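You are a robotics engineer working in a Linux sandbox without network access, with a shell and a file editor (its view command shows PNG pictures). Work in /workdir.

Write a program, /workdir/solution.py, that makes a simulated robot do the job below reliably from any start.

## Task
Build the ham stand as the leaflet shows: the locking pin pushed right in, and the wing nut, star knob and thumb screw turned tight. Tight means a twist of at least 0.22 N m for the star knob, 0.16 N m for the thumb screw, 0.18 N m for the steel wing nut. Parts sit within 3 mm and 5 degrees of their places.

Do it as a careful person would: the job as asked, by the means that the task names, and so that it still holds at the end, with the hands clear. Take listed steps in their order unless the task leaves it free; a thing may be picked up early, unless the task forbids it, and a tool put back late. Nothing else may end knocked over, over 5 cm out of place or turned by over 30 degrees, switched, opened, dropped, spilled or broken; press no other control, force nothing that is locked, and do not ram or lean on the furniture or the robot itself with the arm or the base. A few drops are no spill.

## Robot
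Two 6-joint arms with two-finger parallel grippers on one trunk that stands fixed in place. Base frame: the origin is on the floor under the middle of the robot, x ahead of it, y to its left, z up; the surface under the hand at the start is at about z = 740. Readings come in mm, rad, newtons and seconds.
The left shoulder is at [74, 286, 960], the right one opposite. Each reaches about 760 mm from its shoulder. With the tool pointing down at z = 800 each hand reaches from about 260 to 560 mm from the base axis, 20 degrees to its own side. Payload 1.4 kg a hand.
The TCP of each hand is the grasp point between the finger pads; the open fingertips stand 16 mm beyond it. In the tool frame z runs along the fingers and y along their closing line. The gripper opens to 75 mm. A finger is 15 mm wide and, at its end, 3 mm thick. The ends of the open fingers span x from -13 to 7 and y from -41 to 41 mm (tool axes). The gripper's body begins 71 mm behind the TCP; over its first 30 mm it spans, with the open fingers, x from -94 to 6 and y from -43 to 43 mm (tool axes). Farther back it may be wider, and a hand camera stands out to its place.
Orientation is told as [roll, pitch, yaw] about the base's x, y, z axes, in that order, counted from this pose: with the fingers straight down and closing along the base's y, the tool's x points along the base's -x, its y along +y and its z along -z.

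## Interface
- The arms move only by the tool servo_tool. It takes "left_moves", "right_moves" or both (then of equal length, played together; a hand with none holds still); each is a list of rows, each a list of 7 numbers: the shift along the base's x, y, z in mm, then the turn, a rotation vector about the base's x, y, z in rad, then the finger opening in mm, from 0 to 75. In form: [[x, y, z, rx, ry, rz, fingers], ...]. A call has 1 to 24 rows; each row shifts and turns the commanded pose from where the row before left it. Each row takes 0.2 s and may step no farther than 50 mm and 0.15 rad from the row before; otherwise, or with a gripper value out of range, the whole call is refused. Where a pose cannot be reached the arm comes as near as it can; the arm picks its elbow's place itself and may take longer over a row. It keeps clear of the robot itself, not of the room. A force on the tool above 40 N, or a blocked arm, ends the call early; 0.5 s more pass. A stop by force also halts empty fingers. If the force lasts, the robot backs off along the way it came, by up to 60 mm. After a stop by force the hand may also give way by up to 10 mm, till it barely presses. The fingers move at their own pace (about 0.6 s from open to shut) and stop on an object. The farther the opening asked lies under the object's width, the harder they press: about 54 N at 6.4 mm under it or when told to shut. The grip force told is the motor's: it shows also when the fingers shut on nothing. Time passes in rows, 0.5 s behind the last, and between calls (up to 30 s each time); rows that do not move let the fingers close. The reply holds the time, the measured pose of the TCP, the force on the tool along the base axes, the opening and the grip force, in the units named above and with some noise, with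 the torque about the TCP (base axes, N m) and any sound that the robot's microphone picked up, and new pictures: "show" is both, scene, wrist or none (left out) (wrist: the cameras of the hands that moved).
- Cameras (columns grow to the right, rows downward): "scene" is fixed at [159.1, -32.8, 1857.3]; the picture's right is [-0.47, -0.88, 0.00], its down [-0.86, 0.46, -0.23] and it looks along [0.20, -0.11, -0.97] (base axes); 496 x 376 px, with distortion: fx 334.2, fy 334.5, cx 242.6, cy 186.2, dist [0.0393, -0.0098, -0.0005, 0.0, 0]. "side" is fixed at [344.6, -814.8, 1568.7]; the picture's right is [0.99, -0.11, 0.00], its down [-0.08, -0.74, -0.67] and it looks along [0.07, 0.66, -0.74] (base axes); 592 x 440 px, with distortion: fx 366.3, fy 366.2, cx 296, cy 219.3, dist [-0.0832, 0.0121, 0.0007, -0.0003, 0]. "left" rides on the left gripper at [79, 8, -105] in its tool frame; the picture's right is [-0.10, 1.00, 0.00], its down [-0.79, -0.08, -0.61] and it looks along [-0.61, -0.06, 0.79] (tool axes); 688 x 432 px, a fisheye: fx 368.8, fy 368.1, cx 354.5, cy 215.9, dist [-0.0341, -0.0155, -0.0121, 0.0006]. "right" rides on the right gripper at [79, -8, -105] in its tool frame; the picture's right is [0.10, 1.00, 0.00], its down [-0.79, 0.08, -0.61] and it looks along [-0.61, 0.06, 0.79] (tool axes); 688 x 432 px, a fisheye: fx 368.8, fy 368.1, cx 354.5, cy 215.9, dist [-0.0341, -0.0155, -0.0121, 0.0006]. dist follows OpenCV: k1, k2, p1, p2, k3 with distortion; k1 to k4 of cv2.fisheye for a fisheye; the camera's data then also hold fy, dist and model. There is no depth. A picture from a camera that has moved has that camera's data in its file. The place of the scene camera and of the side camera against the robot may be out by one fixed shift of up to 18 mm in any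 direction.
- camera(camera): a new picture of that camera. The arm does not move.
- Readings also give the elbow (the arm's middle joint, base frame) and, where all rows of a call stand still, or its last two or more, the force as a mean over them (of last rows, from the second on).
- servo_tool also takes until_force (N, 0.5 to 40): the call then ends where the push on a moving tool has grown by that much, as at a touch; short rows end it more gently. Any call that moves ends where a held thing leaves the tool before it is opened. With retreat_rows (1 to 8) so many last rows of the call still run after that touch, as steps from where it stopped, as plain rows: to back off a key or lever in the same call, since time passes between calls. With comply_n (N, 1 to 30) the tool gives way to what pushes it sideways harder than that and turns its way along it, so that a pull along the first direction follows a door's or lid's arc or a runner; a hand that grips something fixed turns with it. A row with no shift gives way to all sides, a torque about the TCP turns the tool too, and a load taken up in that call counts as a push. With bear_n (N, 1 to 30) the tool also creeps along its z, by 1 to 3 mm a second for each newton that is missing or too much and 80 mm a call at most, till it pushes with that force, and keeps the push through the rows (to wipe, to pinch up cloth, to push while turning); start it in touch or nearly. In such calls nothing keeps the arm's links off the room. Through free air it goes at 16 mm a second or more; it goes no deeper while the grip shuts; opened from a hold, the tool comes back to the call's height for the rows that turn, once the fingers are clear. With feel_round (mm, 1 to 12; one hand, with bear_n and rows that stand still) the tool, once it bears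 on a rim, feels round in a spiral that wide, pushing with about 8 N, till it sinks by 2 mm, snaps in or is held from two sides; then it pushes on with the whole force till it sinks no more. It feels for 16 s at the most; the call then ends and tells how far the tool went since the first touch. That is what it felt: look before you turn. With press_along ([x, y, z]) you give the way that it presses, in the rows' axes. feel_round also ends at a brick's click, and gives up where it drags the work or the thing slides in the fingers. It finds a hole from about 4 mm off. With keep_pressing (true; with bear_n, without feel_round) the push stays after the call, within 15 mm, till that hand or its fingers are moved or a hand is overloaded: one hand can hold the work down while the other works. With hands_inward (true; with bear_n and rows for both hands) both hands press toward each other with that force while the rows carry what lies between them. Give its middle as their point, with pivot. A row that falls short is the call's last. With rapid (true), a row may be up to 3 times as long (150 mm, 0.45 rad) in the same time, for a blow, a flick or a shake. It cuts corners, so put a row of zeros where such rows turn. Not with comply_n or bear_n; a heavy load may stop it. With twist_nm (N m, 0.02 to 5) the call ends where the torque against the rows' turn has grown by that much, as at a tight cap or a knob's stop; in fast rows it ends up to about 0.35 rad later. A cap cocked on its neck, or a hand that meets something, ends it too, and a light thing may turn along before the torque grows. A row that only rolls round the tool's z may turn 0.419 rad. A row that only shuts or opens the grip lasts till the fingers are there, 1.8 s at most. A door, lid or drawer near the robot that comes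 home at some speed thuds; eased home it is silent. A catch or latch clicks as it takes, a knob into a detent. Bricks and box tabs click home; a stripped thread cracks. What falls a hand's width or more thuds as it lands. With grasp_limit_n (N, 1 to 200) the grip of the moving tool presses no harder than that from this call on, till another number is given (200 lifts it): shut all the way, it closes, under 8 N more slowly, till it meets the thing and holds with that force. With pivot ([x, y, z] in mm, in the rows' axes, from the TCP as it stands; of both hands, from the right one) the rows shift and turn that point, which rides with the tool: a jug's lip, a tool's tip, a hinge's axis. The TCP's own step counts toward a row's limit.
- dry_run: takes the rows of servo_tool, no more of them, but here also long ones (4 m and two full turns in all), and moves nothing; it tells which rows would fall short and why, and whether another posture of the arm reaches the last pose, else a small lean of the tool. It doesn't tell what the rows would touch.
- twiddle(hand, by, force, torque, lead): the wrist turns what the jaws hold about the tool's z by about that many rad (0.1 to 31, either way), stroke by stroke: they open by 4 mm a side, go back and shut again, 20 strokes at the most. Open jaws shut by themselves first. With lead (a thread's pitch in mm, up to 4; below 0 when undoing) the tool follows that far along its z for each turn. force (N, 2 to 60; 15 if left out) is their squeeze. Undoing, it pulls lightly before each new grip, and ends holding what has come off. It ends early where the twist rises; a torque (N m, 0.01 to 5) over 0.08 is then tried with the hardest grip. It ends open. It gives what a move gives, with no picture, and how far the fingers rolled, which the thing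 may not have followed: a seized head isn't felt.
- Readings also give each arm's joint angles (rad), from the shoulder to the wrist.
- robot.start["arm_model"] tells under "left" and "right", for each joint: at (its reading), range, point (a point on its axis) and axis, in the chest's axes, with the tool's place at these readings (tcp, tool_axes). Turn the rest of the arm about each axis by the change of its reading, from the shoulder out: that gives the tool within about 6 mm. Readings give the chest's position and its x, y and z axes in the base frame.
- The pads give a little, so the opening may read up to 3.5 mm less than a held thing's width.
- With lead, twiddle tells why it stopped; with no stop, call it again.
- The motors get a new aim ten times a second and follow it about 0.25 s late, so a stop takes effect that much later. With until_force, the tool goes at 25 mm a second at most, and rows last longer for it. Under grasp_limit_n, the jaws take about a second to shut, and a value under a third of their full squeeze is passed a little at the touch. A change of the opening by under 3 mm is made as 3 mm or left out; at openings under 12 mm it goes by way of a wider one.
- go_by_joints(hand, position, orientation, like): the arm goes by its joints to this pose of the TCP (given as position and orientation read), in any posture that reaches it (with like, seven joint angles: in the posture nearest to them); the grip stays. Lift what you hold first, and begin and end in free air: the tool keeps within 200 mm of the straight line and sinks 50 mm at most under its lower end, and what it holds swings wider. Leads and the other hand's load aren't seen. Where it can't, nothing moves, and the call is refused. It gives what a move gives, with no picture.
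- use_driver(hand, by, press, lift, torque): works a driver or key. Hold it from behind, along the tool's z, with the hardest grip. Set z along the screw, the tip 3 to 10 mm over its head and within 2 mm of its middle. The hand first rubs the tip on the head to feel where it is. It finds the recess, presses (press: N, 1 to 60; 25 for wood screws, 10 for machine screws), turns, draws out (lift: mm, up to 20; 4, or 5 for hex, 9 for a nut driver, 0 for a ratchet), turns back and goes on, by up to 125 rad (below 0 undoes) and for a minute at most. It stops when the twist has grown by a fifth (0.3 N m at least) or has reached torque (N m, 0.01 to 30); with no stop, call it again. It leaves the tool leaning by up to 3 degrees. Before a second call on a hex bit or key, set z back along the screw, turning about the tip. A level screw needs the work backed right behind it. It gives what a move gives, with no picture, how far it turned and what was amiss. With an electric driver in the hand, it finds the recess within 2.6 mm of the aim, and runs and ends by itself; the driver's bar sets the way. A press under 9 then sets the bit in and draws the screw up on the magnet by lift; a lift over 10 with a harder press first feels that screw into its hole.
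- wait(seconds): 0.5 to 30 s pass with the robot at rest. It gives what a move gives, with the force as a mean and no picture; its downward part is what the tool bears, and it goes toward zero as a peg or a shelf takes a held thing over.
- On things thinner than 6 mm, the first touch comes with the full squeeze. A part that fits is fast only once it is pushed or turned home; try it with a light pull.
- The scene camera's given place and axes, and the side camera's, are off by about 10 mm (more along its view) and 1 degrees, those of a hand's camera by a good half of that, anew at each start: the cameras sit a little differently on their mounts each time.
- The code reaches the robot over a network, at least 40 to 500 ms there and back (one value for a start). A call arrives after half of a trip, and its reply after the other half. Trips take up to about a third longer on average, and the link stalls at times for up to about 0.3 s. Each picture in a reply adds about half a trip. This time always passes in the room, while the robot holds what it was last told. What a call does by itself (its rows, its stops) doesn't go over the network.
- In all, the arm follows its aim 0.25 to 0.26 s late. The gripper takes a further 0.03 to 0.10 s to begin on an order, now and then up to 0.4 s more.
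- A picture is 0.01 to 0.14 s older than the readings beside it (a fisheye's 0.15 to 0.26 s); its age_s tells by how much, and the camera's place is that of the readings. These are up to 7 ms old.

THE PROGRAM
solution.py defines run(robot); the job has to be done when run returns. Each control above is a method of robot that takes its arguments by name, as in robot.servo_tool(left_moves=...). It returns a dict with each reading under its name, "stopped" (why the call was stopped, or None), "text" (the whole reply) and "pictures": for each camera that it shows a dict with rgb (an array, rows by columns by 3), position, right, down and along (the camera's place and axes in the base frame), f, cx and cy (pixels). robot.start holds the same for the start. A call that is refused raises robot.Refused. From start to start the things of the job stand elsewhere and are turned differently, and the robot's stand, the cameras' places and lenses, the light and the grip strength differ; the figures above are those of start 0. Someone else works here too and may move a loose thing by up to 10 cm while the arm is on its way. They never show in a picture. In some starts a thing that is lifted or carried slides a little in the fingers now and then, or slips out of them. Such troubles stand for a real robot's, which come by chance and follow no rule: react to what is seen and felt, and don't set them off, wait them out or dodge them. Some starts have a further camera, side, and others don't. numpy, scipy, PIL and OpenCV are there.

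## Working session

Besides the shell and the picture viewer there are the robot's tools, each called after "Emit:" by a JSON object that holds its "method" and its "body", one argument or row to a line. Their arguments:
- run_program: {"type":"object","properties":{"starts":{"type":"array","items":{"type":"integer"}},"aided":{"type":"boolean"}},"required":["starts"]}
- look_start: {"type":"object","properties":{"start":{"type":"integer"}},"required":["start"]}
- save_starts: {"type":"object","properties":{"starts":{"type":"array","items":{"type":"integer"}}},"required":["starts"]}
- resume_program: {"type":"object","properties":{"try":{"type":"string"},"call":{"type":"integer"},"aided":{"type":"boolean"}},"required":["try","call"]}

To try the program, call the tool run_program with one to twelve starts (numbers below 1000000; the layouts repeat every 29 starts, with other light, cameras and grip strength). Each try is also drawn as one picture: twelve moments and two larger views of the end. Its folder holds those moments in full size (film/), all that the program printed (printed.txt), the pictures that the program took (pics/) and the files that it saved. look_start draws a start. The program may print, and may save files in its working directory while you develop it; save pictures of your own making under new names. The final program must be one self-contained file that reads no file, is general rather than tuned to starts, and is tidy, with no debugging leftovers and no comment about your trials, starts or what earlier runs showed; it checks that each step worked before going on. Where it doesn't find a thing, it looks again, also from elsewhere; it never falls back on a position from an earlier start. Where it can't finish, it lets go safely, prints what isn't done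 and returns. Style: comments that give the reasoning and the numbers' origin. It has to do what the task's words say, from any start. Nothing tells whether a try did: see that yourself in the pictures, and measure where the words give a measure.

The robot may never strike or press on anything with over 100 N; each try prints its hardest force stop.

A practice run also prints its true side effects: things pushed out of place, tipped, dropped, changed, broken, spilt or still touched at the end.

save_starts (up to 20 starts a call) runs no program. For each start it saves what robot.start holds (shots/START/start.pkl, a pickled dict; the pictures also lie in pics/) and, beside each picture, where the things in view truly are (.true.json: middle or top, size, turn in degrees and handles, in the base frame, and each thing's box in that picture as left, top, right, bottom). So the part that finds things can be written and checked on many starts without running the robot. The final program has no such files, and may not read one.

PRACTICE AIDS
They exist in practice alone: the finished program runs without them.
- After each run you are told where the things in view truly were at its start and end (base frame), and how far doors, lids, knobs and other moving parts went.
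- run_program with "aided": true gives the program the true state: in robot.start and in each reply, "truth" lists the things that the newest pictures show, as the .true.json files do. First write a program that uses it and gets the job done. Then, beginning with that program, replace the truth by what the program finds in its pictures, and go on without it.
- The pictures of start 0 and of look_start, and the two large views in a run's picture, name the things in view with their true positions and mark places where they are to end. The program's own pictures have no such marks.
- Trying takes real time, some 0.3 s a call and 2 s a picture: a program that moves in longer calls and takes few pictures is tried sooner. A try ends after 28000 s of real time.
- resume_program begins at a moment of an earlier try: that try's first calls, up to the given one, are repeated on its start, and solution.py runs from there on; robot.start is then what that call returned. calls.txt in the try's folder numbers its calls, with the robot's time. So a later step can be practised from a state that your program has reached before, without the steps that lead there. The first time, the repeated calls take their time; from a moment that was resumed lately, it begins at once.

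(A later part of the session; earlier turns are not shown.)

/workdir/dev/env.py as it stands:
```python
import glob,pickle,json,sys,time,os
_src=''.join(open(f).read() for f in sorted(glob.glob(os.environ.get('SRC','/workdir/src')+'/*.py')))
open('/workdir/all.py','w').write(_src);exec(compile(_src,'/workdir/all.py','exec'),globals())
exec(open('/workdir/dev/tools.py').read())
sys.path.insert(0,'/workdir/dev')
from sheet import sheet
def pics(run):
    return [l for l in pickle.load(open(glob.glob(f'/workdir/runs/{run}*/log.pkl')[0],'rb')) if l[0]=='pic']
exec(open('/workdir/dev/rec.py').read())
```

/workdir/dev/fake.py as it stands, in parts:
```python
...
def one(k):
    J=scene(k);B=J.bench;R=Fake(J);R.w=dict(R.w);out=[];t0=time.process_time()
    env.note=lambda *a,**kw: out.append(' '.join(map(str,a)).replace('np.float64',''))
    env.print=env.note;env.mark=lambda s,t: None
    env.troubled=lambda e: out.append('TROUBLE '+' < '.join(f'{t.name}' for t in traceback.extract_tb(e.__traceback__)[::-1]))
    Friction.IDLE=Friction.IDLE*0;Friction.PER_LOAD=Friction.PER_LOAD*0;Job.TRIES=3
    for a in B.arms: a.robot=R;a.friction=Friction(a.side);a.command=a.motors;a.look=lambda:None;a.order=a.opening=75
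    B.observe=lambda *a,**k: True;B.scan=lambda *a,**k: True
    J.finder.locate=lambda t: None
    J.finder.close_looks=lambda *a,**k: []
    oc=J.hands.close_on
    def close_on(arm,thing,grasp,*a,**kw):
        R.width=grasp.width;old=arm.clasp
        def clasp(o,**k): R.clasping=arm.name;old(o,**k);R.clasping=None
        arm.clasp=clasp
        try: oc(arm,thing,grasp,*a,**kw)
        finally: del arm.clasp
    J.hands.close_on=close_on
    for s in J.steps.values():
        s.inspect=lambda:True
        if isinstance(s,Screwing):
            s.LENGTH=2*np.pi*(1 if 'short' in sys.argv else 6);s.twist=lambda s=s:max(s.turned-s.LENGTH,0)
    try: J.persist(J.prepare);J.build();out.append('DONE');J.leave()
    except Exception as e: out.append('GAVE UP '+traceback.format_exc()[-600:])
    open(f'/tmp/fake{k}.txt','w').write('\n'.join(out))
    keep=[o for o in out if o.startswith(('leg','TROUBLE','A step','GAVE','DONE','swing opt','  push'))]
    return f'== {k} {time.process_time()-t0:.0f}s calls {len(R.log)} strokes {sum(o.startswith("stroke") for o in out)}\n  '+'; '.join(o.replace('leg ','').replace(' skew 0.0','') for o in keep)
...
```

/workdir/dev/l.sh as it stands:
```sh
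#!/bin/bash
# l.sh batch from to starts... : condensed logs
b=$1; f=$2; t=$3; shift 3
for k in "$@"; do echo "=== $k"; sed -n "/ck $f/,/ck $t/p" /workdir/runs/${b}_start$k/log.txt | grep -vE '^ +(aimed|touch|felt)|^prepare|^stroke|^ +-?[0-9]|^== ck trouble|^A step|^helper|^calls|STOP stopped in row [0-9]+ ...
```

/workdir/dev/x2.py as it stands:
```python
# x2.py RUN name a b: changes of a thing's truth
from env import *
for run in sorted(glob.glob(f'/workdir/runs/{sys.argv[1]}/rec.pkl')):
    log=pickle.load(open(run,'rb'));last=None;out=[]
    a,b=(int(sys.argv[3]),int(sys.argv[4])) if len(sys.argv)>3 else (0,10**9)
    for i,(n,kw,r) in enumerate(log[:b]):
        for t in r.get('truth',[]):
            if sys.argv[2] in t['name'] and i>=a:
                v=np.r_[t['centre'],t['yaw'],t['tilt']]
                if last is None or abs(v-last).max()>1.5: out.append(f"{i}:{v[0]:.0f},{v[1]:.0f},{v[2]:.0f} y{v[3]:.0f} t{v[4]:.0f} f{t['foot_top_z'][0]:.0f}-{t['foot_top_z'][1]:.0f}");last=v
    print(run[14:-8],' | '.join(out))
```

```bash
cd /workdir; export OMP_NUM_THREADS=1; cat dev/notes.py; python dev/notes.py 070_start112 1100 1104 | tr '|' '\n' | tr '\n' '|' | cut -c1-1500; python dev/show.py 070_start112 ring pad60 1100 1101 1103 1104
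```

```text
import pickle,glob,sys
for r in sorted(glob.glob(f'/workdir/runs/{sys.argv[1]}*/notes.pkl')):
    a,b=(int(sys.argv[2]),int(sys.argv[3])) if len(sys.argv)>2 else (0,1e9)
    print(r[14:-10],' | '.join(n[4] for n in pickle.load(open(r,'rb')) if '0.00/0' not in n[4] and a<=n[0]<=b))
070_start112 l1100:ring 0.66/87/0 d0.1/0.8 | l1100:fing 0.41/33/1 d1.2/0.2 | l1100:fing 0.45/34/1 d1.8/0.7 | l1100: arm 0.71/31/2 d1.8/0.6 | r1101:oard 0.59/620/10 d3.7/1.0 | r1101:ight 0.54/193/5 d0.6/0.4 | r1101:fing 0.53/150/3 d1.3/0.1 | r1101:fing 0.54/151/1 d1.8/0.5 | r1101: arm 0.62/138/2 d0.4/0.2 | r1101:ring 0.55/137/1 d0.3/0.6 | r1101:ring 0.57/136/0 d1.0/1.9 | l1103:ring 0.57/87/1 d0.1/0.8 | l1103:ring 0.64/87/2 d1.0/7.3 | l1103:ight 0.67/47/1 d2.7/0.3 | l1103:fing 0.24/38/0 d0.4/0.0 | l1103:fing 0.42/35/2 d3.4/0.6 | l1103: arm 0.66/52/0 d0.1/0.1 | r1104:oard 0.61/622/0 d0.3/0.1 | r1104:ight 0.58/188/7 d0.6/0.4 | r1104:fing 0.51/137/6 d1.9/0.4 | r1104:fing 0.52/137/1 d2.1/0.5 | r1104: arm 0.63/133/2 d0.5/0.2 | r1104:ring 0.54/127/3 d0.8/0.6 | r1104:ring 0.56/125/0 d0.8/0.6|
```

View /workdir/v/a.png

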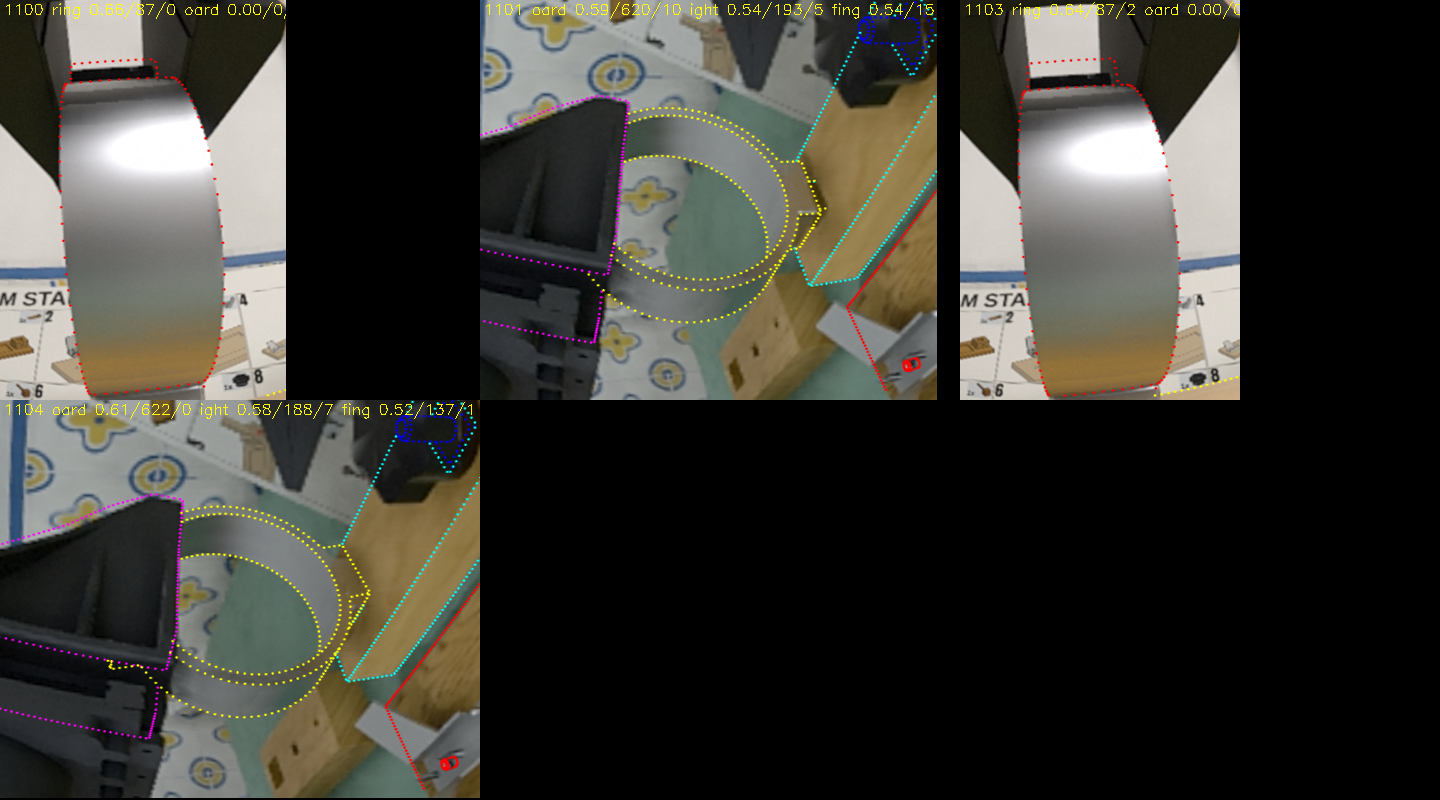

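```bash
cd /workdir; export OMP_NUM_THREADS=1; sed -n '/ck begin5/,/ck begin6/p' runs/070_start120/log.txt | grep -v "aimed\|touch\|felt\|helper" | sed 's/np.float64//g; s/ in board//; s/foot //' | cut -c1-230; python dev/x2.py 070_start120 "star knob" | tr ' ' '\n' | tail -40 | tr '\n' ' '
```

```text
[1045] t=2177  == ck begin5 call 1045
confirm star knob 2 2 [ 44.6 -18.2]
leg star knob 0.4 right w 37.6 skew 0.0 direct
[1065] t=2200  == ck hover5 call 1065
enter 0 4.5 1.2 star knob [147.  -1. 216.] yaw 149 tilt 3 [943.0, 968.0]
sink 0 [7.7 1.4] lowest 7.5 star knob [147.  -2. 213.] yaw 149 tilt 1 [941.0, 965.0]
[1086] t=2235 star knob [147.   0. 213.] yaw 149 tilt 1 [941.0, 965.0] == ck placed5 call 1086
recover right [ 0.004 -0.009  0.026 -0.003 -0.001  0.003]
stroke right 115 lean 38 op 34.0 0.0 [7.1 0.9] 0.01 34.0 
stroke right 120 lean 38 op 34.0 0.32 [7.  0.4] 0.00 34.0 
stroke right 120 lean 38 op 34.0 0.65 [6.7 0.4]  [1123] STOP stopped in row 13 (right hand): the torque grew by the amount asked; the commanded pose is now the measured one
 -0.08 34.0 
stroke right 132 lean 53 op 34.0 0.81 [6.4 0.4] 0.06 0.03 0.04 0.04 0.04 0.03 0.00 34.0 
stroke right 115 lean 68 op 34.0 1.17 [6. 0.] 0.01 34.0 
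stroke right 120 lean 45 op 34.0 1.48 [5.5 0.5]  [1178] STOP stopped in row 16 (right hand): the torque grew by the amount asked; the commanded pose is now the measured one
 -0.02 34.0 
stroke right 115 lean 38 op 34.0 1.67 [5.4 0.4] 0.00 0.03 0.00 0.03 0.02 -0.00 -0.00 34.0 
stroke right 120 lean 45 op 34.2 1.99 [4.8 0.4] -0.00 34.0 
stroke right 120 lean 38 op 34.2 2.32 [4.5 0.5] -0.02 34.0 
stroke right 120 lean 38 op 34.0 2.66 [4.  0.4]  [1249] STOP stopped in row 23 (right hand): the torque grew by the amount asked; the commanded pose is now the measured one
 -0.10 34.0 
blocked [ 3.8  1.2  0.5 -0.   1.   0.1] [ 2. -0.  1.]
stroke right 86 lean 45 op 34.2 2.9 [4.  0.6] -0.00 0.05 0.03 0.02 -0.02 0.01 0.02 0.01 0.03 -0.02 -0.03 34.0 
stroke right 126 lean 68 op 34.0 3.13 [3.5 0.3]  [1287] STOP stopped in row 16 (right hand): the torque grew by the amount asked; the commanded pose is now the measured one
 -0.09 34.0 
stroke right 138 lean 53 op 34.0 3.3 [3.3 0.5] 0.01 0.04 0.03 0.02 -0.01 34.0 
stroke right 115 lean 45 op 34.0 3.67 [2.9 0.5] 0.03 34.0 
stroke right 120 lean 38 op 34.0 3.99 [2.4 0.4] -0.01 34.0 
blocked [-2.4 -1.5 -1.7  0.6  0.  -0.3] [-2.  0. -0.]
stroke right 120 lean 38 op 34.0 4.32 [2.  0.4]  [1355] STOP stopped in row 11 (right hand): the torque grew by the amount asked; the commanded pose is now the measured one
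 -0.10 34.0 
blocked [-2.2 -1.1 -1.9  0.3 -0.4 -0.1] [-0.  1. -2.]
stroke right 138 lean 45 op 34.4 4.44 [1.8 0.5] 0.09 0.25 0.40 34.2 TIGHT
inspect star knob 2 2 [2.3 0.3] star knob [147.   0. 208.] yaw -16 tilt 1 [936.0, 959.0]
[1384] t=2572  == ck begin6 call 1384
| 1359:511,-220,947 y-102 t0 f936-959 | 1372:514,-218,948 y-100 t1 f936-960 | 1374:514,-217,948 y-103 t2 f936-960 | 1376:514,-217,948 y-105 t2 f936-960 | 1378:508,-217,948 y-105 t1 f936-960 | 1379:511,-217,948 y-105 t1 f936-959 | 1419:508,-217,948 y-106 t1 f936-960 | 1423:510,-218,948 y-105 t1 f936-959 
```

```bash
cd /workdir; export OMP_NUM_THREADS=1; cat dev/y5.py; python dev/y5.py 070_start120 1352 1384 | cut -c1-200; python dev/x2.py 070_start120 "wooden arm" 900 1500| cut -c1-900;  python dev/x2.py 070_start120 "star knob" 1290 1380| cut -c1-900
```

```text
# y5.py RUN a b : readings per call
from env import *
log=pickle.load(open(f'/workdir/runs/{sys.argv[1]}/rec.pkl','rb'))
for i in range(int(sys.argv[2]),int(sys.argv[3])+1):
    n,kw,r=log[i];h='left' if 'left_moves' in kw or kw.get('hand')=='left' else 'right' if 'right_moves' in kw or 'hand' in kw else h
    rows=np.array(kw.get(h+'_moves',np.zeros((0,7))))
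    print(i,n[:5],h[0],len(rows),rows[:,:3].sum(0).round(1),'pos',np.round(r[h+'_position']),'F',np.round(r[h+'_ft_force']),'op',r[h+'_opening'],'q',np.delete(r[h+'_joint angles'],2).round(2) if len(sys.argv)>4 else '','PIC'*bool(r['pictures']),(r['stopped'] or '')[:30])
1352 servo r 3 [-0.4  0.6  1. ] pos [ 509. -217.  942.] F [-3. -0. -1.] op 54.0 q   
1353 servo r 1 [-5.1 -1.6 -8.4] pos [ 509. -217.  942.] F [ 0. -1.  1.] op 54.0 q   
1354 servo r 2 [0. 0. 0.] pos [ 514. -217.  943.] F [-0. -0.  1.] op 34.0 q   
1355 servo r 24 [ 0.9 -0.5  0.4] pos [ 513. -220.  942.] F [ 1. -0.  2.] op 34.0 q   stopped in row 11 (right hand)
1356 wait r 0 [0. 0. 0.] pos [ 513. -220.  942.] F [ 1. -0.  1.] op 34.0 q   
1357 go_by r 0 [0. 0. 0.] pos [ 513. -220.  942.] F [ 1.  0. -0.] op 34.0 q   
1358 servo r 1 [-2.1  1.  -2.1] pos [ 513. -219.  942.] F [ 3. -0.  1.] op 34.0 q   
1359 servo r 2 [0. 0. 0.] pos [ 513. -218.  942.] F [1. 0. 1.] op 54.0 q   
1360 servo r 10 [-25.7 -11.1  36. ] pos [ 491. -227.  974.] F [3. 0. 0.] op 54.0 q   
1361 servo r 23 [ 17.7 -13.3 -11.5] pos [ 506. -244.  975.] F [-1.  0.  2.] op 54.0 q   
1362 servo r 2 [1.3 0.6 8.6] pos [ 506. -244.  975.] F [ 1. -0.  3.] op 54.0 q  PIC 
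1363 servo r 6 [  3.   16.5 -28.7] pos [ 508. -226.  958.] F [-0. -1.  1.] op 54.0 q   
1364 servo r 5 [ 1.1 12.1 -3.9] pos [ 511. -216.  952.] F [0. 0. 0.] op 54.0 q   
1365 servo r 3 [  0.   -5.9 -13.2] pos [ 510. -218.  939.] F [-1.  0.  2.] op 54.0 q   
1366 servo r 3 [ 1.4  1.7 22.9] pos [ 508. -218.  942.] F [ 5. -0.  0.] op 54.0 q   
1367 servo r 3 [-0.4  0.1 -6.3] pos [ 508. -219.  942.] F [-0.  0. -0.] op 54.0 q   
1368 servo r 3 [ 2.3 -0.6  0.9] pos [ 508. -218.  942.] F [0. 0. 0.] op 54.0 q   
1369 servo r 3 [ 2.5 -0.1  1.4] pos [ 510. -219.  942.] F [1. 0. 0.] op 54.0 q   
1370 servo r 3 [-1.2  0.1  1. ] pos [ 509. -218.  942.] F [-1.  1. -1.] op 54.0 q   
1371 servo r 1 [-5.9  0.4 -8.4] pos [ 509. -218.  942.] F [ 2. -0.  0.] op 54.0 q   
1372 servo r 2 [0. 0. 0.] pos [ 514. -217.  944.] F [-0.  0.  1.] op 34.4 q   
1373 servo r 4 [5.6 2.6 8. ] pos [ 514. -216.  943.] F [ 3. -1.  2.] op 34.4 q   
1374 servo r 4 [ 0.1 -0.  -0.5] pos [ 514. -216.  943.] F [ 3. -2.  1.] op 34.4 q   
1375 servo r 4 [ 0.1 -0.  -0.4] pos [ 514. -216.  942.] F [ 4. -2.  1.] op 34.4 q   
1376 servo r 2 [0. 0. 0.] pos [ 514. -216.  942.] F [ 3. -2.  2.] op 34.2 q   
1377 servo r 1 [-0.9  0.3 -7.8] pos [ 514. -216.  942.] F [ 2. -1.  2.] op 34.2 q   
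1378 servo r 2 [0. 0. 0.] pos [ 515. -216.  942.] F [3. 1. 2.] op 54.4 q   
1379 servo r 10 [ -6.5 -27.6  23.1] pos [ 505. -244.  963.] F [-4.  0. -2.] op 54.4 q   
1380 servo r 19 [-9.4 38.3 14.5] pos [ 495. -209.  986.] F [-0. -0.  1.] op 0.0 q   
1381 servo r 2 [-1.9 -4.9  6.7] pos [ 495. -210.  986.] F [ 0. -1.  1.] op 0.0 q  PIC 
1382 servo r 24 [ 15.6 -44.4 168.9] pos [ 515. -248. 1143.] F [ 0. -1. -2.] op 0.0 q   
1383 servo r 8 [  -8.9   31.8 -168.2] pos [ 501. -223.  991.] F [0. 0. 2.] op 0.0 q   
1384 servo r 2 [-2.6 -1.5  6.8] pos [ 501. -223.  992.] F [1. 1. 0.] op 0.0 q  PIC 
070_start120 900:548,-388,750 y-15 t0 f740-760 | 908:547,-391,750 y-15 t0 f740-760 | 909:549,-391,793 y-15 t1 f783-804 | 911:475,-457,798 y72 t0 f787-808 | 913:474,-456,798 y74 t0 f788-809 | 914:472,-457,759 y73 t0 f749-770 | 916:474,-456,750 y73 t1 f740-761 | 939:473,-456,792 y73 t1 f782-803 | 941:490,-305,988 y164 t22 f954-1023 | 942:516,-185,985 y-95 t1 f974-996 | 943:516,-177,974 y-91 t3 f961-987 | 944:503,-179,943 y-90 t2 f932-955 | 945:510,-179,942 y-91 t2 f930-955 | 946:514,-178,948 y-91 t1 f937-960 | 951:508,-181,944 y-90 t3 f932-955 | 952:510,-181,944 y-90 t3 f932-955 | 954:514,-181,943 y-90 t2 f932-953 | 960:513,-181,945 y-90 t2 f934-956 | 964:515,-181,947 y-89 t1 f936-958 | 973:515,-182,943 y-90 t2 f932-954 | 978:515,-180,945 y-90 t2 f933-956 | 979:512,-181,949 y-89 t2 f937-961 | 982:512,-182,951 y-89 t1 f940-962 | 983:511,-182,946 y-90 t2 f935-957 | 986:513,-181,943 y-89 t2 f
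070_start120 1290:510,-217,949 y-43 t1 f937-961 | 1300:511,-218,949 y-45 t1 f937-961 | 1301:511,-218,949 y-52 t1 f937-961 | 1302:510,-218,949 y-59 t1 f937-961 | 1303:510,-218,949 y-65 t1 f937-961 | 1304:509,-217,949 y-73 t1 f937-961 | 1305:508,-216,949 y-161 t2 f937-961 | 1306:508,-217,949 y179 t2 f936-961 | 1308:511,-217,949 y179 t1 f937-960 | 1316:509,-216,948 y70 t2 f936-960 | 1317:508,-217,948 y65 t2 f936-960 | 1319:511,-217,948 y65 t1 f936-960 | 1335:509,-217,948 y-45 t1 f936-960 | 1336:509,-217,948 y-55 t1 f936-960 | 1338:508,-220,948 y-55 t1 f936-960 | 1339:511,-218,948 y-55 t1 f936-960 | 1354:511,-221,948 y-57 t0 f936-959 | 1355:507,-219,948 y-103 t1 f936-960 | 1359:511,-220,947 y-102 t0 f936-959 | 1372:514,-218,948 y-100 t1 f936-960 | 1374:514,-217,948 y-103 t2 f936-960 | 1376:514,-217,948 y-105 t2 f936-960 | 1378:508,-217,948 y-105 t1 f936-960 | 1379:511,-217,948 y-105 t1 f936-
```

```bash
cd /workdir; export OMP_NUM_THREADS=1; sed -n '/ck begin4/,/ck begin5/p' runs/070_start120/log.txt | grep -v "aimed\|touch\|felt\|helper" | sed 's/np.float64//g; s/ in board//; s/foot //' | cut -c1-230; python dev/x2.py 070_start120 "wooden arm" 1020 1500| tr '|' '\n' | awk 'NR%4==1' | tr '\n' '|'| cut -c1-900; python dev/show.py 070_start120 knob pad70 raw 1362 1381 1384
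```

```text
[892] t=1953  == ck begin4 call 892
confirm wooden arm 2 2 [172.  115.7]
leg wooden arm 4.6 right w 40 skew 0.0 spot 0.0 0.0 1.0
confirm wooden arm 2 2 [158.3  87.1]
leg wooden arm 1.6 right w 40 skew 0.0 direct
[943] t=2030  == ck hover4 call 943
enter 0 -0.4 0.5 wooden arm [111.   3. 202.] yaw 0 tilt 2 [931.0, 954.0]
enter 1 -0.6 1.9 wooden arm [112.   5. 203.] yaw 0 tilt 1 [932.0, 954.0]
enter 2 -0.7 1.8 wooden arm [110.   4. 203.] yaw 0 tilt 2 [932.0, 954.0]
enter 3 0.0 3.1 wooden arm [106.   5. 204.] yaw -1 tilt 2 [932.0, 955.0]
enter 4 6.7 1.2 wooden arm [111.  -1. 199.] yaw 0 tilt 2 [927.0, 950.0]
sink 0 [1.7 2.8] lowest 0.0 wooden arm [110.   0. 187.] yaw 0 tilt 2 [915.0, 940.0]
[1035] t=2164 wooden arm [108.   0. 183.] yaw 0 tilt 3 [909.0, 936.0] == ck placed4 call 1035
recover right [ 0.003 -0.015  0.018 -0.026 -0.003  0.003]
inspect wooden arm 2 2 [0.1 0.1] wooden arm [108.   0. 183.] yaw 0 tilt 3 [909.0, 936.0]
[1045] t=2177  == ck begin5 call 1045
070_start120 1020:516,-180,945 y-89 t1 f934-955 | 1027:511,-180,927 y-90 t2 f915-940 | 1098:509,-177,923 y-90 t3 f909-936 | 1161:509,-177,923 y-90 t3 f909-937 | 1196:509,-178,923 y-90 t3 f909-936 | 1274:509,-178,923 y-90 t3 f909-936 | 1316:509,-177,923 y-90 t3 f909-936 | 1339:511,-178,923 y-90 t3 f910-936 | 1372:513,-178,925 y-90 t3 f913-937 | 1423:510,-178,923 y-90 t3 f909-936|
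```

View /workdir/v/a.png

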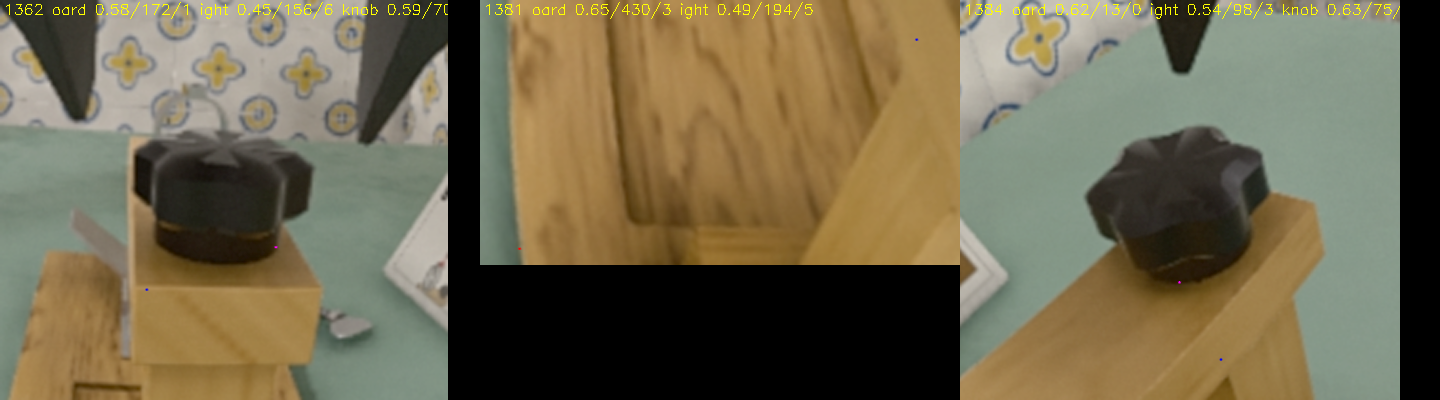

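```bash
cd /workdir; for d in runs/068_start* runs/070_start*; do echo -n "${d:5:3}_${d: -3}: "; grep -h "TIGHT" $d/log.txt | sed 's/np.float64//g' | awk '{printf "%s | ", $0}' | sed 's/stroke //g; s/lean //g; s/TIGHT//g; s/\[[^]]*\]//g; s/op //g'| cut -c1-260; echo; done | grep -v ": $" | grep -v '^$'; grep -c blocked runs/070*/log.txt | sed 's/.*start//; s/.log.txt//' | tr '\n' ' '
```

```text
068_101: right 34 23 2.4 6.06  0.13 0.22 0.26 0.26 0.33 2.4  | right 34 60 34.4 6.01  0.16 0.23 0.33 0.35 34.4  | right 86 75 32.8 5.86  -0.01 -0.01 -0.04 0.05 0.11 0.16 0.21 0.18 0.22 0.24 0.28 32.8  | 
068_102: right 34 23 2.5 6.1  0.22 0.32 2.8  | 
068_104: left 29 15 34.7 6.03  0.17 0.16 0.23 0.24 0.27 0.25 0.34 34.7  | right 46 68 34.3 5.99  0.07 0.20 0.23 0.29 0.35 0.37 34.3  | right 92 75 32.9 5.84  -0.03 -0.02 0.02 0.04 0.08 0.18 0.19 0.25 32.9  | 
068_109: right 34 8 34.8 6.09  0.33 0.35 34.8  | 
070_112: right 52 8 34.7 5.96  0.00 -0.01 0.09 0.11 0.15 0.14 0.15 0.23 0.25 0.24 0.25 0.31 0.32 0.36 34.7  | right 97 15 34.0 5.83  -0.01 -0.01 -0.02 -0.03 -0.02 0.02 0.02 0.06 0.14 0.20 0.25 0.24 0.33 0.39 34.0  | 
070_114: right 34 0 34.8 6.1  0.15 0.24 0.23 0.28 0.28 0.32 34.8  | right 23 8 34.0 6.03  0.21 0.27 0.32 34.0  | right 86 38 32.9 5.86  0.03 0.02 0.03 0.08 0.13 0.17 0.19 0.22 0.27 0.28 32.9  | 
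070_115: right 57 8 34.8 5.94  -0.04 0.01 0.02 0.04 0.08 0.18 0.18 0.22 0.24 0.24 0.29 0.31 34.8  | right 155 8 34.0 5.68  0.03 0.03 -0.01 0.01 0.01 0.03 0.08 0.13 0.10 0.14 0.20 0.23 0.27 0.30 0.38 34.0  | right 92 53 32.9 5.82  -0.00 -0.04 0.01 0.05 0.01 -0.01 0.02 0
070_116: right 126 8 34.7 5.75  -0.04 0.02 0.08 0.04 0.00 0.03 0.01 0.03 0.09 0.12 0.16 0.17 0.25 0.22 0.26 0.29 34.7  | right 34 60 34.1 6.03  0.28 0.34 0.45 34.1  | right 74 38 32.9 5.89  0.13 0.12 0.11 0.17 0.20 0.20 0.24 32.9  | 
070_117: left 57 30 35.0 5.94  0.04 0.05 0.06 0.10 0.10 0.12 0.11 0.14 0.14 0.17 0.24 0.25 0.29 0.32 0.35 35.0  | right 34 60 34.1 6.1  0.57 34.1  | right 86 90 32.9 5.85  -0.00 0.00 -0.01 0.04 0.09 0.18 0.21 0.27 0.23 0.25 32.9  | 
070_118: right 149 8 34.9 5.69  -0.01 -0.03 -0.02 0.03 -0.01 0.00 0.02 0.08 0.06 0.16 0.14 0.21 0.20 0.22 0.27 0.27 0.31 0.32 0.32 0.35 34.9  | right 97 8 34.0 5.83  0.02 -0.02 0.03 -0.01 -0.01 0.01 -0.00 0.02 0.02 0.03 0.09 0.11 0.16 0.20 0.24 0.30 34.0  | right 92 75
070_119: right 34 0 35.0 6.2  0.06 0.16 0.18 0.22 0.25 0.27 35.0  | right 34 0 34.0 6.0  0.16 0.15 0.20 0.24 0.33 0.39 34.0  | 
070_120: left 34 15 34.9 6.05  0.17 0.26 0.23 0.27 0.29 0.36 34.9  | right 138 45 34.4 4.44  0.09 0.25 0.40 34.2  | right 80 53 33.0 5.87  0.01 0.10 0.12 0.14 0.20 0.17 0.21 0.26 33.0  | 
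070_121: left 23 15 35.0 6.07  0.11 0.18 0.18 0.19 0.39 35.0  | right 103 68 34.2 5.81  -0.00 -0.01 -0.03 0.01 -0.01 0.02 0.01 0.01 0.05 0.12 0.12 0.19 0.21 0.23 0.34 0.39 0.38 34.2  | right 86 53 33.1 5.85  -0.03 0.01 0.09 0.14 0.19 0.24 33.1  | 
070_122: left 172 0 2.6 5.63  0.01 -0.05 -0.01 -0.02 -0.01 -0.04 0.04 0.08 0.10 0.09 0.09 0.13 0.19 0.20 0.24 0.23 0.24 0.33 0.38 2.6  | 
070_131: left 34 53 35.0 6.08  0.35 0.35 35.0  | left 34 68 33.8 6.2  0.21 0.27 0.32 0.42 0.45 33.8  | 
112:1 113:0 114:0 115:0 116:0 117:1 118:4 119:1 120:8 121:1 122:1 131:0 
```

```bash
cd /workdir; sed -n 60,170p src/b_parts.py; W=170 dev/l.sh 070 begin5 XX 122 | cut -c1-150 | head -30; python dev/x2.py 070_start122 "star knob" 940 1000 | cut -c1-600
```

```text
def make_board():
    """Origin on the table under its middle, x toward the socket."""
    tray = Solid(box((-25, 95.3), both(46.1), (23.8, 24)))  # only its rim shows
    cross = [Solid(along_y(bore(4.6, (15.3 * side, 34.8 * side), (150, 44.5)))) for side in (-1, 1)]
    mortise = Solid(box((134.7, 165.3), both(15.3), (24, 64)))
    return Kind("board", "wood", [
        Solid(box(both(200), both(80), (6, 24)), [tray]),
        Solid(box((115.2, 184.8), both(34.8), (24, 64)), [mortise, *cross]),
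        Solid(lathe([(4, 24), (4, 32), (3, 33)], (-150, 0), 16)),
        Solid(lathe([(3.2, 24), (3.2, 40.5), (1.7, 42)], (-68, 0), 16)),
    ], 3.0, rests=[], perches=[0], alike=[HALF_TURN])


def make_rest():
    """Origin under the peg hole, x along the tail."""
    solids = [Solid(box((-30, 100), both(20), (0, 3)), [Solid(bore(4.1, (0, 3))), Solid(bore(3.2, (0, 3), (82, 0)))])]
    wing = np.array([(-30, 20, 15), (22.2, 20, 15), (-22, 58.2, 48.2), (14, 58.2, 48.2)])
    for side in (-1, 1):
        solids.append(Solid(box((-30, 51.5), (17 * side, 20 * side), (3, 15.8))))
        solids.append(Solid(np.vstack([wing, wing + (0, -2.1, 2.1)]) * (1, side, 1)))
        solids.append(Solid(lathe([(2.3, 3), (2.3, 17), (0.3, 23)], (18 * side, 0), 10), smooth=True))
    pinches = [((x, 0, 9), Y, 40) for x in (34, 44)]
    pinches += [((-2, 44 * side, 37.3), unit(np.array([0, -33.2 * side, 38.2])), 3) for side in (-1, 1)]
    return Kind("spiked rest", "steel", solids, 2.0, pinches=pinches, weight=2.3)


def make_nut():
    """Origin under the hub, wings along x.

    On its side it rolls at a touch, by 17 degrees, till one wing is down, or it nods onto both. Set on the
    rim of its base it rights itself.
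    """
    wing = [(5, 1.3), (11.3, 4), (18, 12.3), (17.2, 18.8), (13.7, 21), (10.3, 20.3), (5, 9.7)]
    rolls = [yawed(side * 17 * DEG) for side in (-1, 1)]
    pinches = [((0, 0, 15), X, 36), ((-13, 0, 15), Y, 3.4), ((13, 0, 15), Y, 3.4)]
    pinches += [((0, 0, 13.5), roll[:3, 0], 35.4, (18, 0, 13.5), (-18, 0, 13.5)) for roll in rolls]
    return Kind("wing nut", "steel", [
        Solid(lathe([(6.8, 0), (6.6, 10)], sides=20), [Solid(bore(3, (0, 10)))]),
        Solid(plate(wing, both(1.7))), Solid(plate(mirrored(wing), both(1.7))),
    ], 1.0, rests=[lying(X), UPRIGHT, lying(X, 114), *(lying(X) @ roll for roll in rolls)],
        stands=[UPRIGHT, lying(X, 12), lying(X, 23), lying(X), *(lying(X) @ roll for roll in rolls)],
        same=[HALF_TURN], pinches=pinches, weight=0.2)


def make_upright():
    """Origin under its foot, the cross hole along y."""
    return Kind("upright", "wood", [
        Solid(np.vstack([box(both(13), both(13), (0,)), box(both(15), both(15), (4, 150))]),
              [Solid(along_y(bore(4.5, both(15), (0, 20.3))))]),
        Solid(np.vstack([box(both(9), both(9), (150, 165.5)), box(both(7), both(7), (169,))])),
        Solid(lathe([(3.5, 169), (3.5, 184), (2.5, 185)], sides=16)),
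    ], 2.0, rests=[UPRIGHT, lying(X), lying(Y)], same=[HALF_TURN], alike=[yawed(90 * DEG)],
        pinches=[((0, 0, z), axis, 30) for z in (135, 100, 65) for axis in (X, Y)], weight=1.1)


def make_pin():
    """Origin where the shaft leaves the head, the shaft along y."""
    return Kind("locking pin", "wood", [
        Solid(rounded(box(both(10.6), (-25.7, 0), both(10.6)), 2.5), smooth=True),
        Solid(along_y(lathe([(3.7, 0), (3.7, 58.8), (2.2, 60.3)], sides=16)), smooth=True),
    ], 1.5, same=[lying(Y, angle) for angle in (90, 180, 270)],
        pinches=[((0, y, 0), axis, 21.6) for axis in (X, Z) for y in (-13, -19)]
        + [((0, y, 0), rot(roll * DEG * Y) @ X, 7.6) for y in (10, 20) for roll in (-36, -24, 0, 24, 36)], weight=0.1)


def make_arm():
    """Origin under the big hole, the small one toward -x."""
    holes = [Solid(box(both(9.1), both(9.1), (0, 20))), Solid(box((-86.1, -73.9), both(6.1), (0, 20)))]
    return Kind("wooden arm", "wood", [Solid(box((-105, 25), both(20), (0, 20)), holes)], 2.0,
                same=[pose((0, 0, 20), np.pi * X)], alike=[yawed(np.pi, (-80, 0, 0))],
                pinches=[((x, 0, 10), Y, 40) for x in (-20, -45, -90)] + [((x, 0, 10), Z, 20) for x in (-40, -95)],
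                weight=0.75)


def make_knob():
    """Origin under the hub. Its lobes are rounded, so only their silhouette counts; the pads hold it best by two lobes' tips."""
    lobe = np.array([[r * np.cos(a * DEG), side * r * np.sin(a * DEG), 0]
                     for r, a in ((20.3, 4), (19.3, 12), (16.7, 32)) for side in (-1, 1)] + [[-3, 0, 0]])
    lobe = np.vstack([lobe + 9.5 * Z, lobe + 19.8 * Z, 0.75 * lobe + 23 * Z])
    turns = [yawed(angle * DEG) for angle in range(0, 360, 60)]
    solids = [Solid(lathe([(14.3, 0), (14.3, 9.5)]), smooth=True)]
    solids += [Solid(apply(turn, lobe), smooth=True) for turn in turns]
    return Kind("star knob", "dark", solids, 1.5, same=turns[1:], alike=[yawed(30 * DEG)],
                pinches=[((0, 0, 14), turn[:3, 0], 37.6) for turn in turns[:3]], weight=0.3)


def make_ring():
    """Origin on top of the square peg, the ring's axis along x."""
    def hoop(radius):
        return along_x(lathe([(radius, -11), (radius, 11)], (0, 42), 48))
    band = [((0, 33.7 * np.sin(a), 42 + 33.7 * np.cos(a)), X, 22) for a in np.array([0, 50, -50, 90, -90]) * DEG]
    return Kind("hoof ring", "steel", [
        Solid(hoop(35.5), [Solid(hoop(32))]),
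        Solid(box(both(11), both(9.4), (74, 86)), [Solid(bore(3.8, (76, 86)))]),
        Solid(box(both(11), both(11), (0, 8.3))),
        Solid(np.vstack([box(both(6), both(6), (-14.5, 0)), box(both(4), both(4), (-18,))])),
    ], 2.0, rests=[lying(Y)], perches=[45], same=[HALF_TURN], pinches=[*band, ((0, 0, 81), Y, 18.8)], weight=2.2)


def make_screw():
    """Origin at the tip, the paddle along x."""
    paddle = [(8.4, 44), (17, 52), (17, 60.7), (15.5, 63.3), (12, 65)]
    return Kind("thumb screw", "steel", [
        Solid(lathe([(2.9, 0), (3.65, 1), (3.65, 38)], sides=16)),
        Solid(lathe([(8.1, 38), (8.1, 44)], sides=20)),
        Solid(plate(paddle + mirrored(paddle), both(2.2))),
    ], 1.2, rests=[lying(X), UPRIGHT], stands=[lying(X)], perches=[7], same=[HALF_TURN],
        pinches=[((0, 0, 56), X, 34), ((0, 0, 56), Y, 4.4), ((0, 0, 29), X, 7.3), ((0, 0, 18), X, 7.3), ((0, 0, 32.5), Z, 65)],
        weight=0.45)


=== 122
[933] t=2510  begin5 call 933
confirm star knob 2 2 [ 36.2 -12.1]
leg star knob 0.4 right w 37.6 direct
  [951] STOP stopped in row 6 (right hand): the held thing left the tool; the commanded pose is now the measured one
[953] TROUBLE the star knob has slipped out of the hand feel < send < timed < follow < travel < go < bring
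confirm board 2 2 [243.1 -33.3]
confirm star knob 2 2 [ -0.3 -26.4]
leg star knob 0.4 right w 37.6 direct
[983] t=2602  hover5 call 983
recover left [ 0.008 -0.02   0.026 -0.002  0.009  0.021]
enter 0 -0.3 5.8 star knob in board [147.   9. 221.] yaw -28 tilt 180 949 972.0]
enter 1 -0.4 1.4 star knob in board [146.   5. 221.] yaw -28 tilt 179 949 973.0]
enter 2 0.1 2.0 star knob in board [146.   3. 221.] yaw -27 tilt 179 949 973.0]
enter 3 0.1 1.0 star knob in board [145.   3. 221.] yaw -28 tilt 175 948 974.0]
enter 4 1.6 4.7 star knob in board [146.  -4. 221.] yaw -28 tilt 173 946 975.0]
enter 5 0.1 1.9 star knob in board [145.   1. 221.] yaw -29 tilt 176 948 974.0]
recover left [ 0.002  0.002  0.015 -0.025 -0.003  0.006]
enter 6 -0.2 4.4 star knob in board [146.   3. 221.] yaw -28 tilt 179 949 973.0]
enter 7 0.3 0.5 star knob in board [146.   1. 221.] yaw -28 tilt 179 949 973.0]
enter 8 -1.2 3.4 star knob in board [145.   6. 221.] yaw -28 tilt 177 948 974.0]
[1106] TROUBLE the star knob does not go on enter
confirm board 2 2 [229.3 -14. ]
confirm star knob 2 2 [ -6.5 -19. ]
leg star knob 0.3 right w 37.6 direct
[1133] TROUBLE the star knob is not where it was close_on < take < fetch < bring
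confirm board 2 2 [273.2 -16. ]
confirm star knob 2 2 [  0.4 -17.8]
leg star knob 0.6 right w 37.6 direct
[1164] t=3221  hover5 call 1164
070_start122 940:375,-304,751 y-77 t0 f740-763 | 949:372,-303,794 y-76 t0 f782-806 | 951:535,-340,753 y-156 t175 f739-767 | 952:534,-342,751 y-156 t180 f740-763 | 981:531,-342,794 y-155 t179 f782-806 | 983:411,-124,972 y-118 t175 f959-986 | 984:408,-125,968 y-118 t176 f955-981 | 986:410,-124,969 y-118 t175 f956-982 | 991:412,-124,964 y-117 t178 f952-976 | 992:414,-125,965 y-118 t178 f952-977 | 993:415,-124,961 y-118 t179 f949-973 | 995:419,-124,961 y-118 t180 f949-972 | 998:420,-124,968 y-118 t180 f957-980 | 999:415,-123,970 y-117 t177 f957-982
```

```bash
cd /workdir; export OMP_NUM_THREADS=1; W=170 dev/l.sh 070 begin7 placed7 120 116 | cut -c1-150; python dev/x2.py 070_start120 "thumb screw" 1400 1700 | cut -c1-1100; python dev/x2.py 070_start116 "thumb screw" 0 1330 | cut -c1-700
```

```text
=== 120
[1439] t=2658  begin7 call 1439
confirm thumb screw 2 2 [45.9]
leg thumb screw 6.9 left w 7.3 skew 0.42 spot 0.0 1.0 0.0
blocked [-4.4  0.5 -3.8  0.4 -0.6 -0.1] [ 8. -2.  0.]
confirm thumb screw 2 2 [-9.9]
leg thumb screw 4.5 right w 7.3 spot 0.0 1.0 0.0
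blocked [-1.  -1.5 -3.9 -0.3  0.5 -0.2] [ 2.  0. -1.]
[1507] TROUBLE the grip on the thumb screw is 14.3 mm wide close_on < take < fetch < bring
confirm board 2 2 [288.9 -49. ]
inspect hoof ring 2 2 [0.7 0.4] hoof ring in board [ 64.  -1. 222.] yaw 0 tilt 4 909 1016.0]
confirm thumb screw 2 2 [1.5]
leg thumb screw 4.5 right w 65 spot 0.0 1.0 0.0
  [1542] STOP stopped in row 10 (right hand): the held thing left the tool; the commanded pose is now the measured one
[1544] TROUBLE the thumb screw has slipped out of the hand feel < send < timed < follow < take < fetch < bring
confirm board 2 2 [276.5 -27.9]
recover left [ 0.016 -0.004  0.002 -0.013  0.025  0.005]
inspect hoof ring 2 2 [0.1 0.8] hoof ring in board [ 64.  -1. 222.] yaw 0 tilt 4 909 1016.0]
confirm thumb screw 2 2 [60.9]
leg thumb screw 4.8 right w 65 spot 0.0 1.0 0.0
confirm thumb screw 2 2 [7.7]
leg thumb screw 2.3 right w 34 direct
  [1613] STOP stopped in row 4 (right hand): the held thing left the tool; the commanded pose is now the measured one
[1615] TROUBLE the thumb screw has slipped out of the hand feel < send < timed < follow < travel < go < bring
confirm board 2 2 [266.5 -53.2]
inspect hoof ring 2 2 [0. 1.] hoof ring in board [ 64.  -1. 222.] yaw 0 tilt 4 909 1016.0]
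confirm thumb screw 2 2 [49.]
leg thumb screw 5.2 right w 34 spot 0.0 1.0 0.0
confirm thumb screw 2 2 [14.]
leg thumb screw 1.9 right w 34 direct
[1681] t=3655  hover7 call 1681
recover left [-0.001 -0.021  0.025 -0.004 -0.015 -0.004]
enter 0 6.9 2.6 thumb screw in board [ 58.  -2. 301.] yaw 15 tilt 4 1007 1075.0]
sink 0 [6.8 2.1] lowest 7.5 thumb screw in board [ 60.  -2. 277.] yaw 15 tilt 4 983 1051.0]
[1703] t=3696 thumb screw in board [ 60.  -1. 277.] yaw 15 tilt 4 983 1050.0] placed7 call 1703
=== 116
[1209] t=2551  begin7 call 1209
confirm thumb screw 2 2 [36.1]
[1215] TROUBLE no hand can take the thumb screw choose < fetch < bring
confirm board 2 2 [291.5 -40.9]
inspect hoof ring 2 2 [-0.5  0.7] hoof ring in board [ 67.2   1.5 226. ] yaw 1 tilt 1 913 1019.0]
confirm thumb screw 2 2 [33.7]
[1235] TROUBLE no hand can take the thumb screw choose < fetch < bring
confirm board 2 2 [262.7 -37. ]
inspect hoof ring 2 2 [-0.2  0.8] hoof ring in board [ 67.2   1.5 226. ] yaw 1 tilt 1 913 1019.0]
confirm thumb screw 2 2 [36.5]
leg thumb screw 7.3 left w 34 spot 0.0 1.0 0.0
confirm thumb screw 1 2 [-18.3]
confirm thumb screw 1 2 [-6.3]
confirm thumb screw 2 2 [-1.5]
leg thumb screw 4.5 right w 65 spot 0.0 1.0 0.0
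confirm thumb screw 2 2 [16.6]
leg thumb screw 1.3 right w 34 direct
[1350] t=3163  hover7 call 1350
enter 0 0.4 2.6 thumb screw in board [ 62.2   1.7 311. ] yaw -164 tilt 2 1018 1084.0]
enter 1 0.4 0.4 thumb screw in board [ 64.1  -0.4 311. ] yaw -164 tilt 3 1018 1084.0]
enter 2 12.9 2.0 thumb screw in board [ 65.2   1.6 298. ] yaw -164 tilt 2 1005 1071.0]
sink 0 [7.5 0.8] lowest 7.5 thumb screw in board [ 66.1   0.5 281. ] yaw -164 tilt 1 988 1054.0]
[1393] t=3269 thumb screw in board [ 66.1   0.5 281. ] yaw -164 tilt 1 988 1054.0] placed7 call 1393
070_start120 1400:642,63,748 y29 t90 f740-756 | 1468:648,67,748 y53 t90 f735-760 | 1469:646,68,795 y53 t90 f783-808 | 1470:647,67,797 y52 t90 f784-810 | 1471:375,-86,795 y7 t81 f780-810 | 1473:362,-87,759 y6 t81 f744-774 | 1474:365,-84,754 y7 t82 f740-768 | 1476:364,-83,752 y7 t82 f738-766 | 1477:366,-91,752 y6 t80 f737-768 | 1479:368,-96,751 y6 t105 f735-767 | 1492:367,-94,749 y7 t95 f736-762 | 1493:365,-94,748 y7 t90 f735-761 | 1498:363,-94,748 y7 t89 f734-761 | 1500:364,-93,747 y8 t84 f732-762 | 1503:364,-91,747 y9 t84 f732-762 | 1509:364,-91,748 y6 t90 f736-760 | 1542:414,-83,749 y-7 t93 f735-762 | 1543:411,-82,748 y-8 t90 f738-758 | 1586:413,-83,748 y-8 t90 f737-758 | 1587:408,-87,788 y-8 t90 f777-798 | 1589:443,-357,826 y-32 t92 f817-836 | 1590:448,-379,799 y-26 t91 f790-808 | 1592:438,-377,759 y-26 t90 f750-767 | 1593:439,-378,754 y-26 t90 f745-763 | 1594:440,-378,756 y-26 t91 f747-765 | 1595:441,-378,748 y-26 t90 f739-757 | 1597:439,-377,748 y-26 t90 f735-761 | 1611:436,-375,790 y-27 t90 f776-804 | 1613:435,-349,748 y110 t89 f737-759 | 1650:435,-348,748 y107 t90 f737-758 | 16
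070_start116 0:579,156,779 y29 t0 f747-812 | 1269:580,157,779 y29 t2 f746-813 | 1270:579,157,823 y29 t3 f789-856 | 1272:472,122,832 y57 t42 f795-868 | 1273:299,18,794 y162 t91 f785-802 | 1275:296,21,758 y162 t90 f750-766 | 1276:296,19,752 y162 t92 f743-761 | 1278:293,20,748 y162 t90 f735-761 | 1321:293,19,791 y162 t90 f778-804 | 1323:333,-66,1025 y121 t66 f1002-1047 | 1324:431,-275,1041 y18 t74 f1021-1062 | 1325:382,-449,799 y-32 t91 f790-808 | 1327:379,-449,761 y-32 t91 f752-770 | 1328:383,-451,761 y-32 t91 f752-771
```

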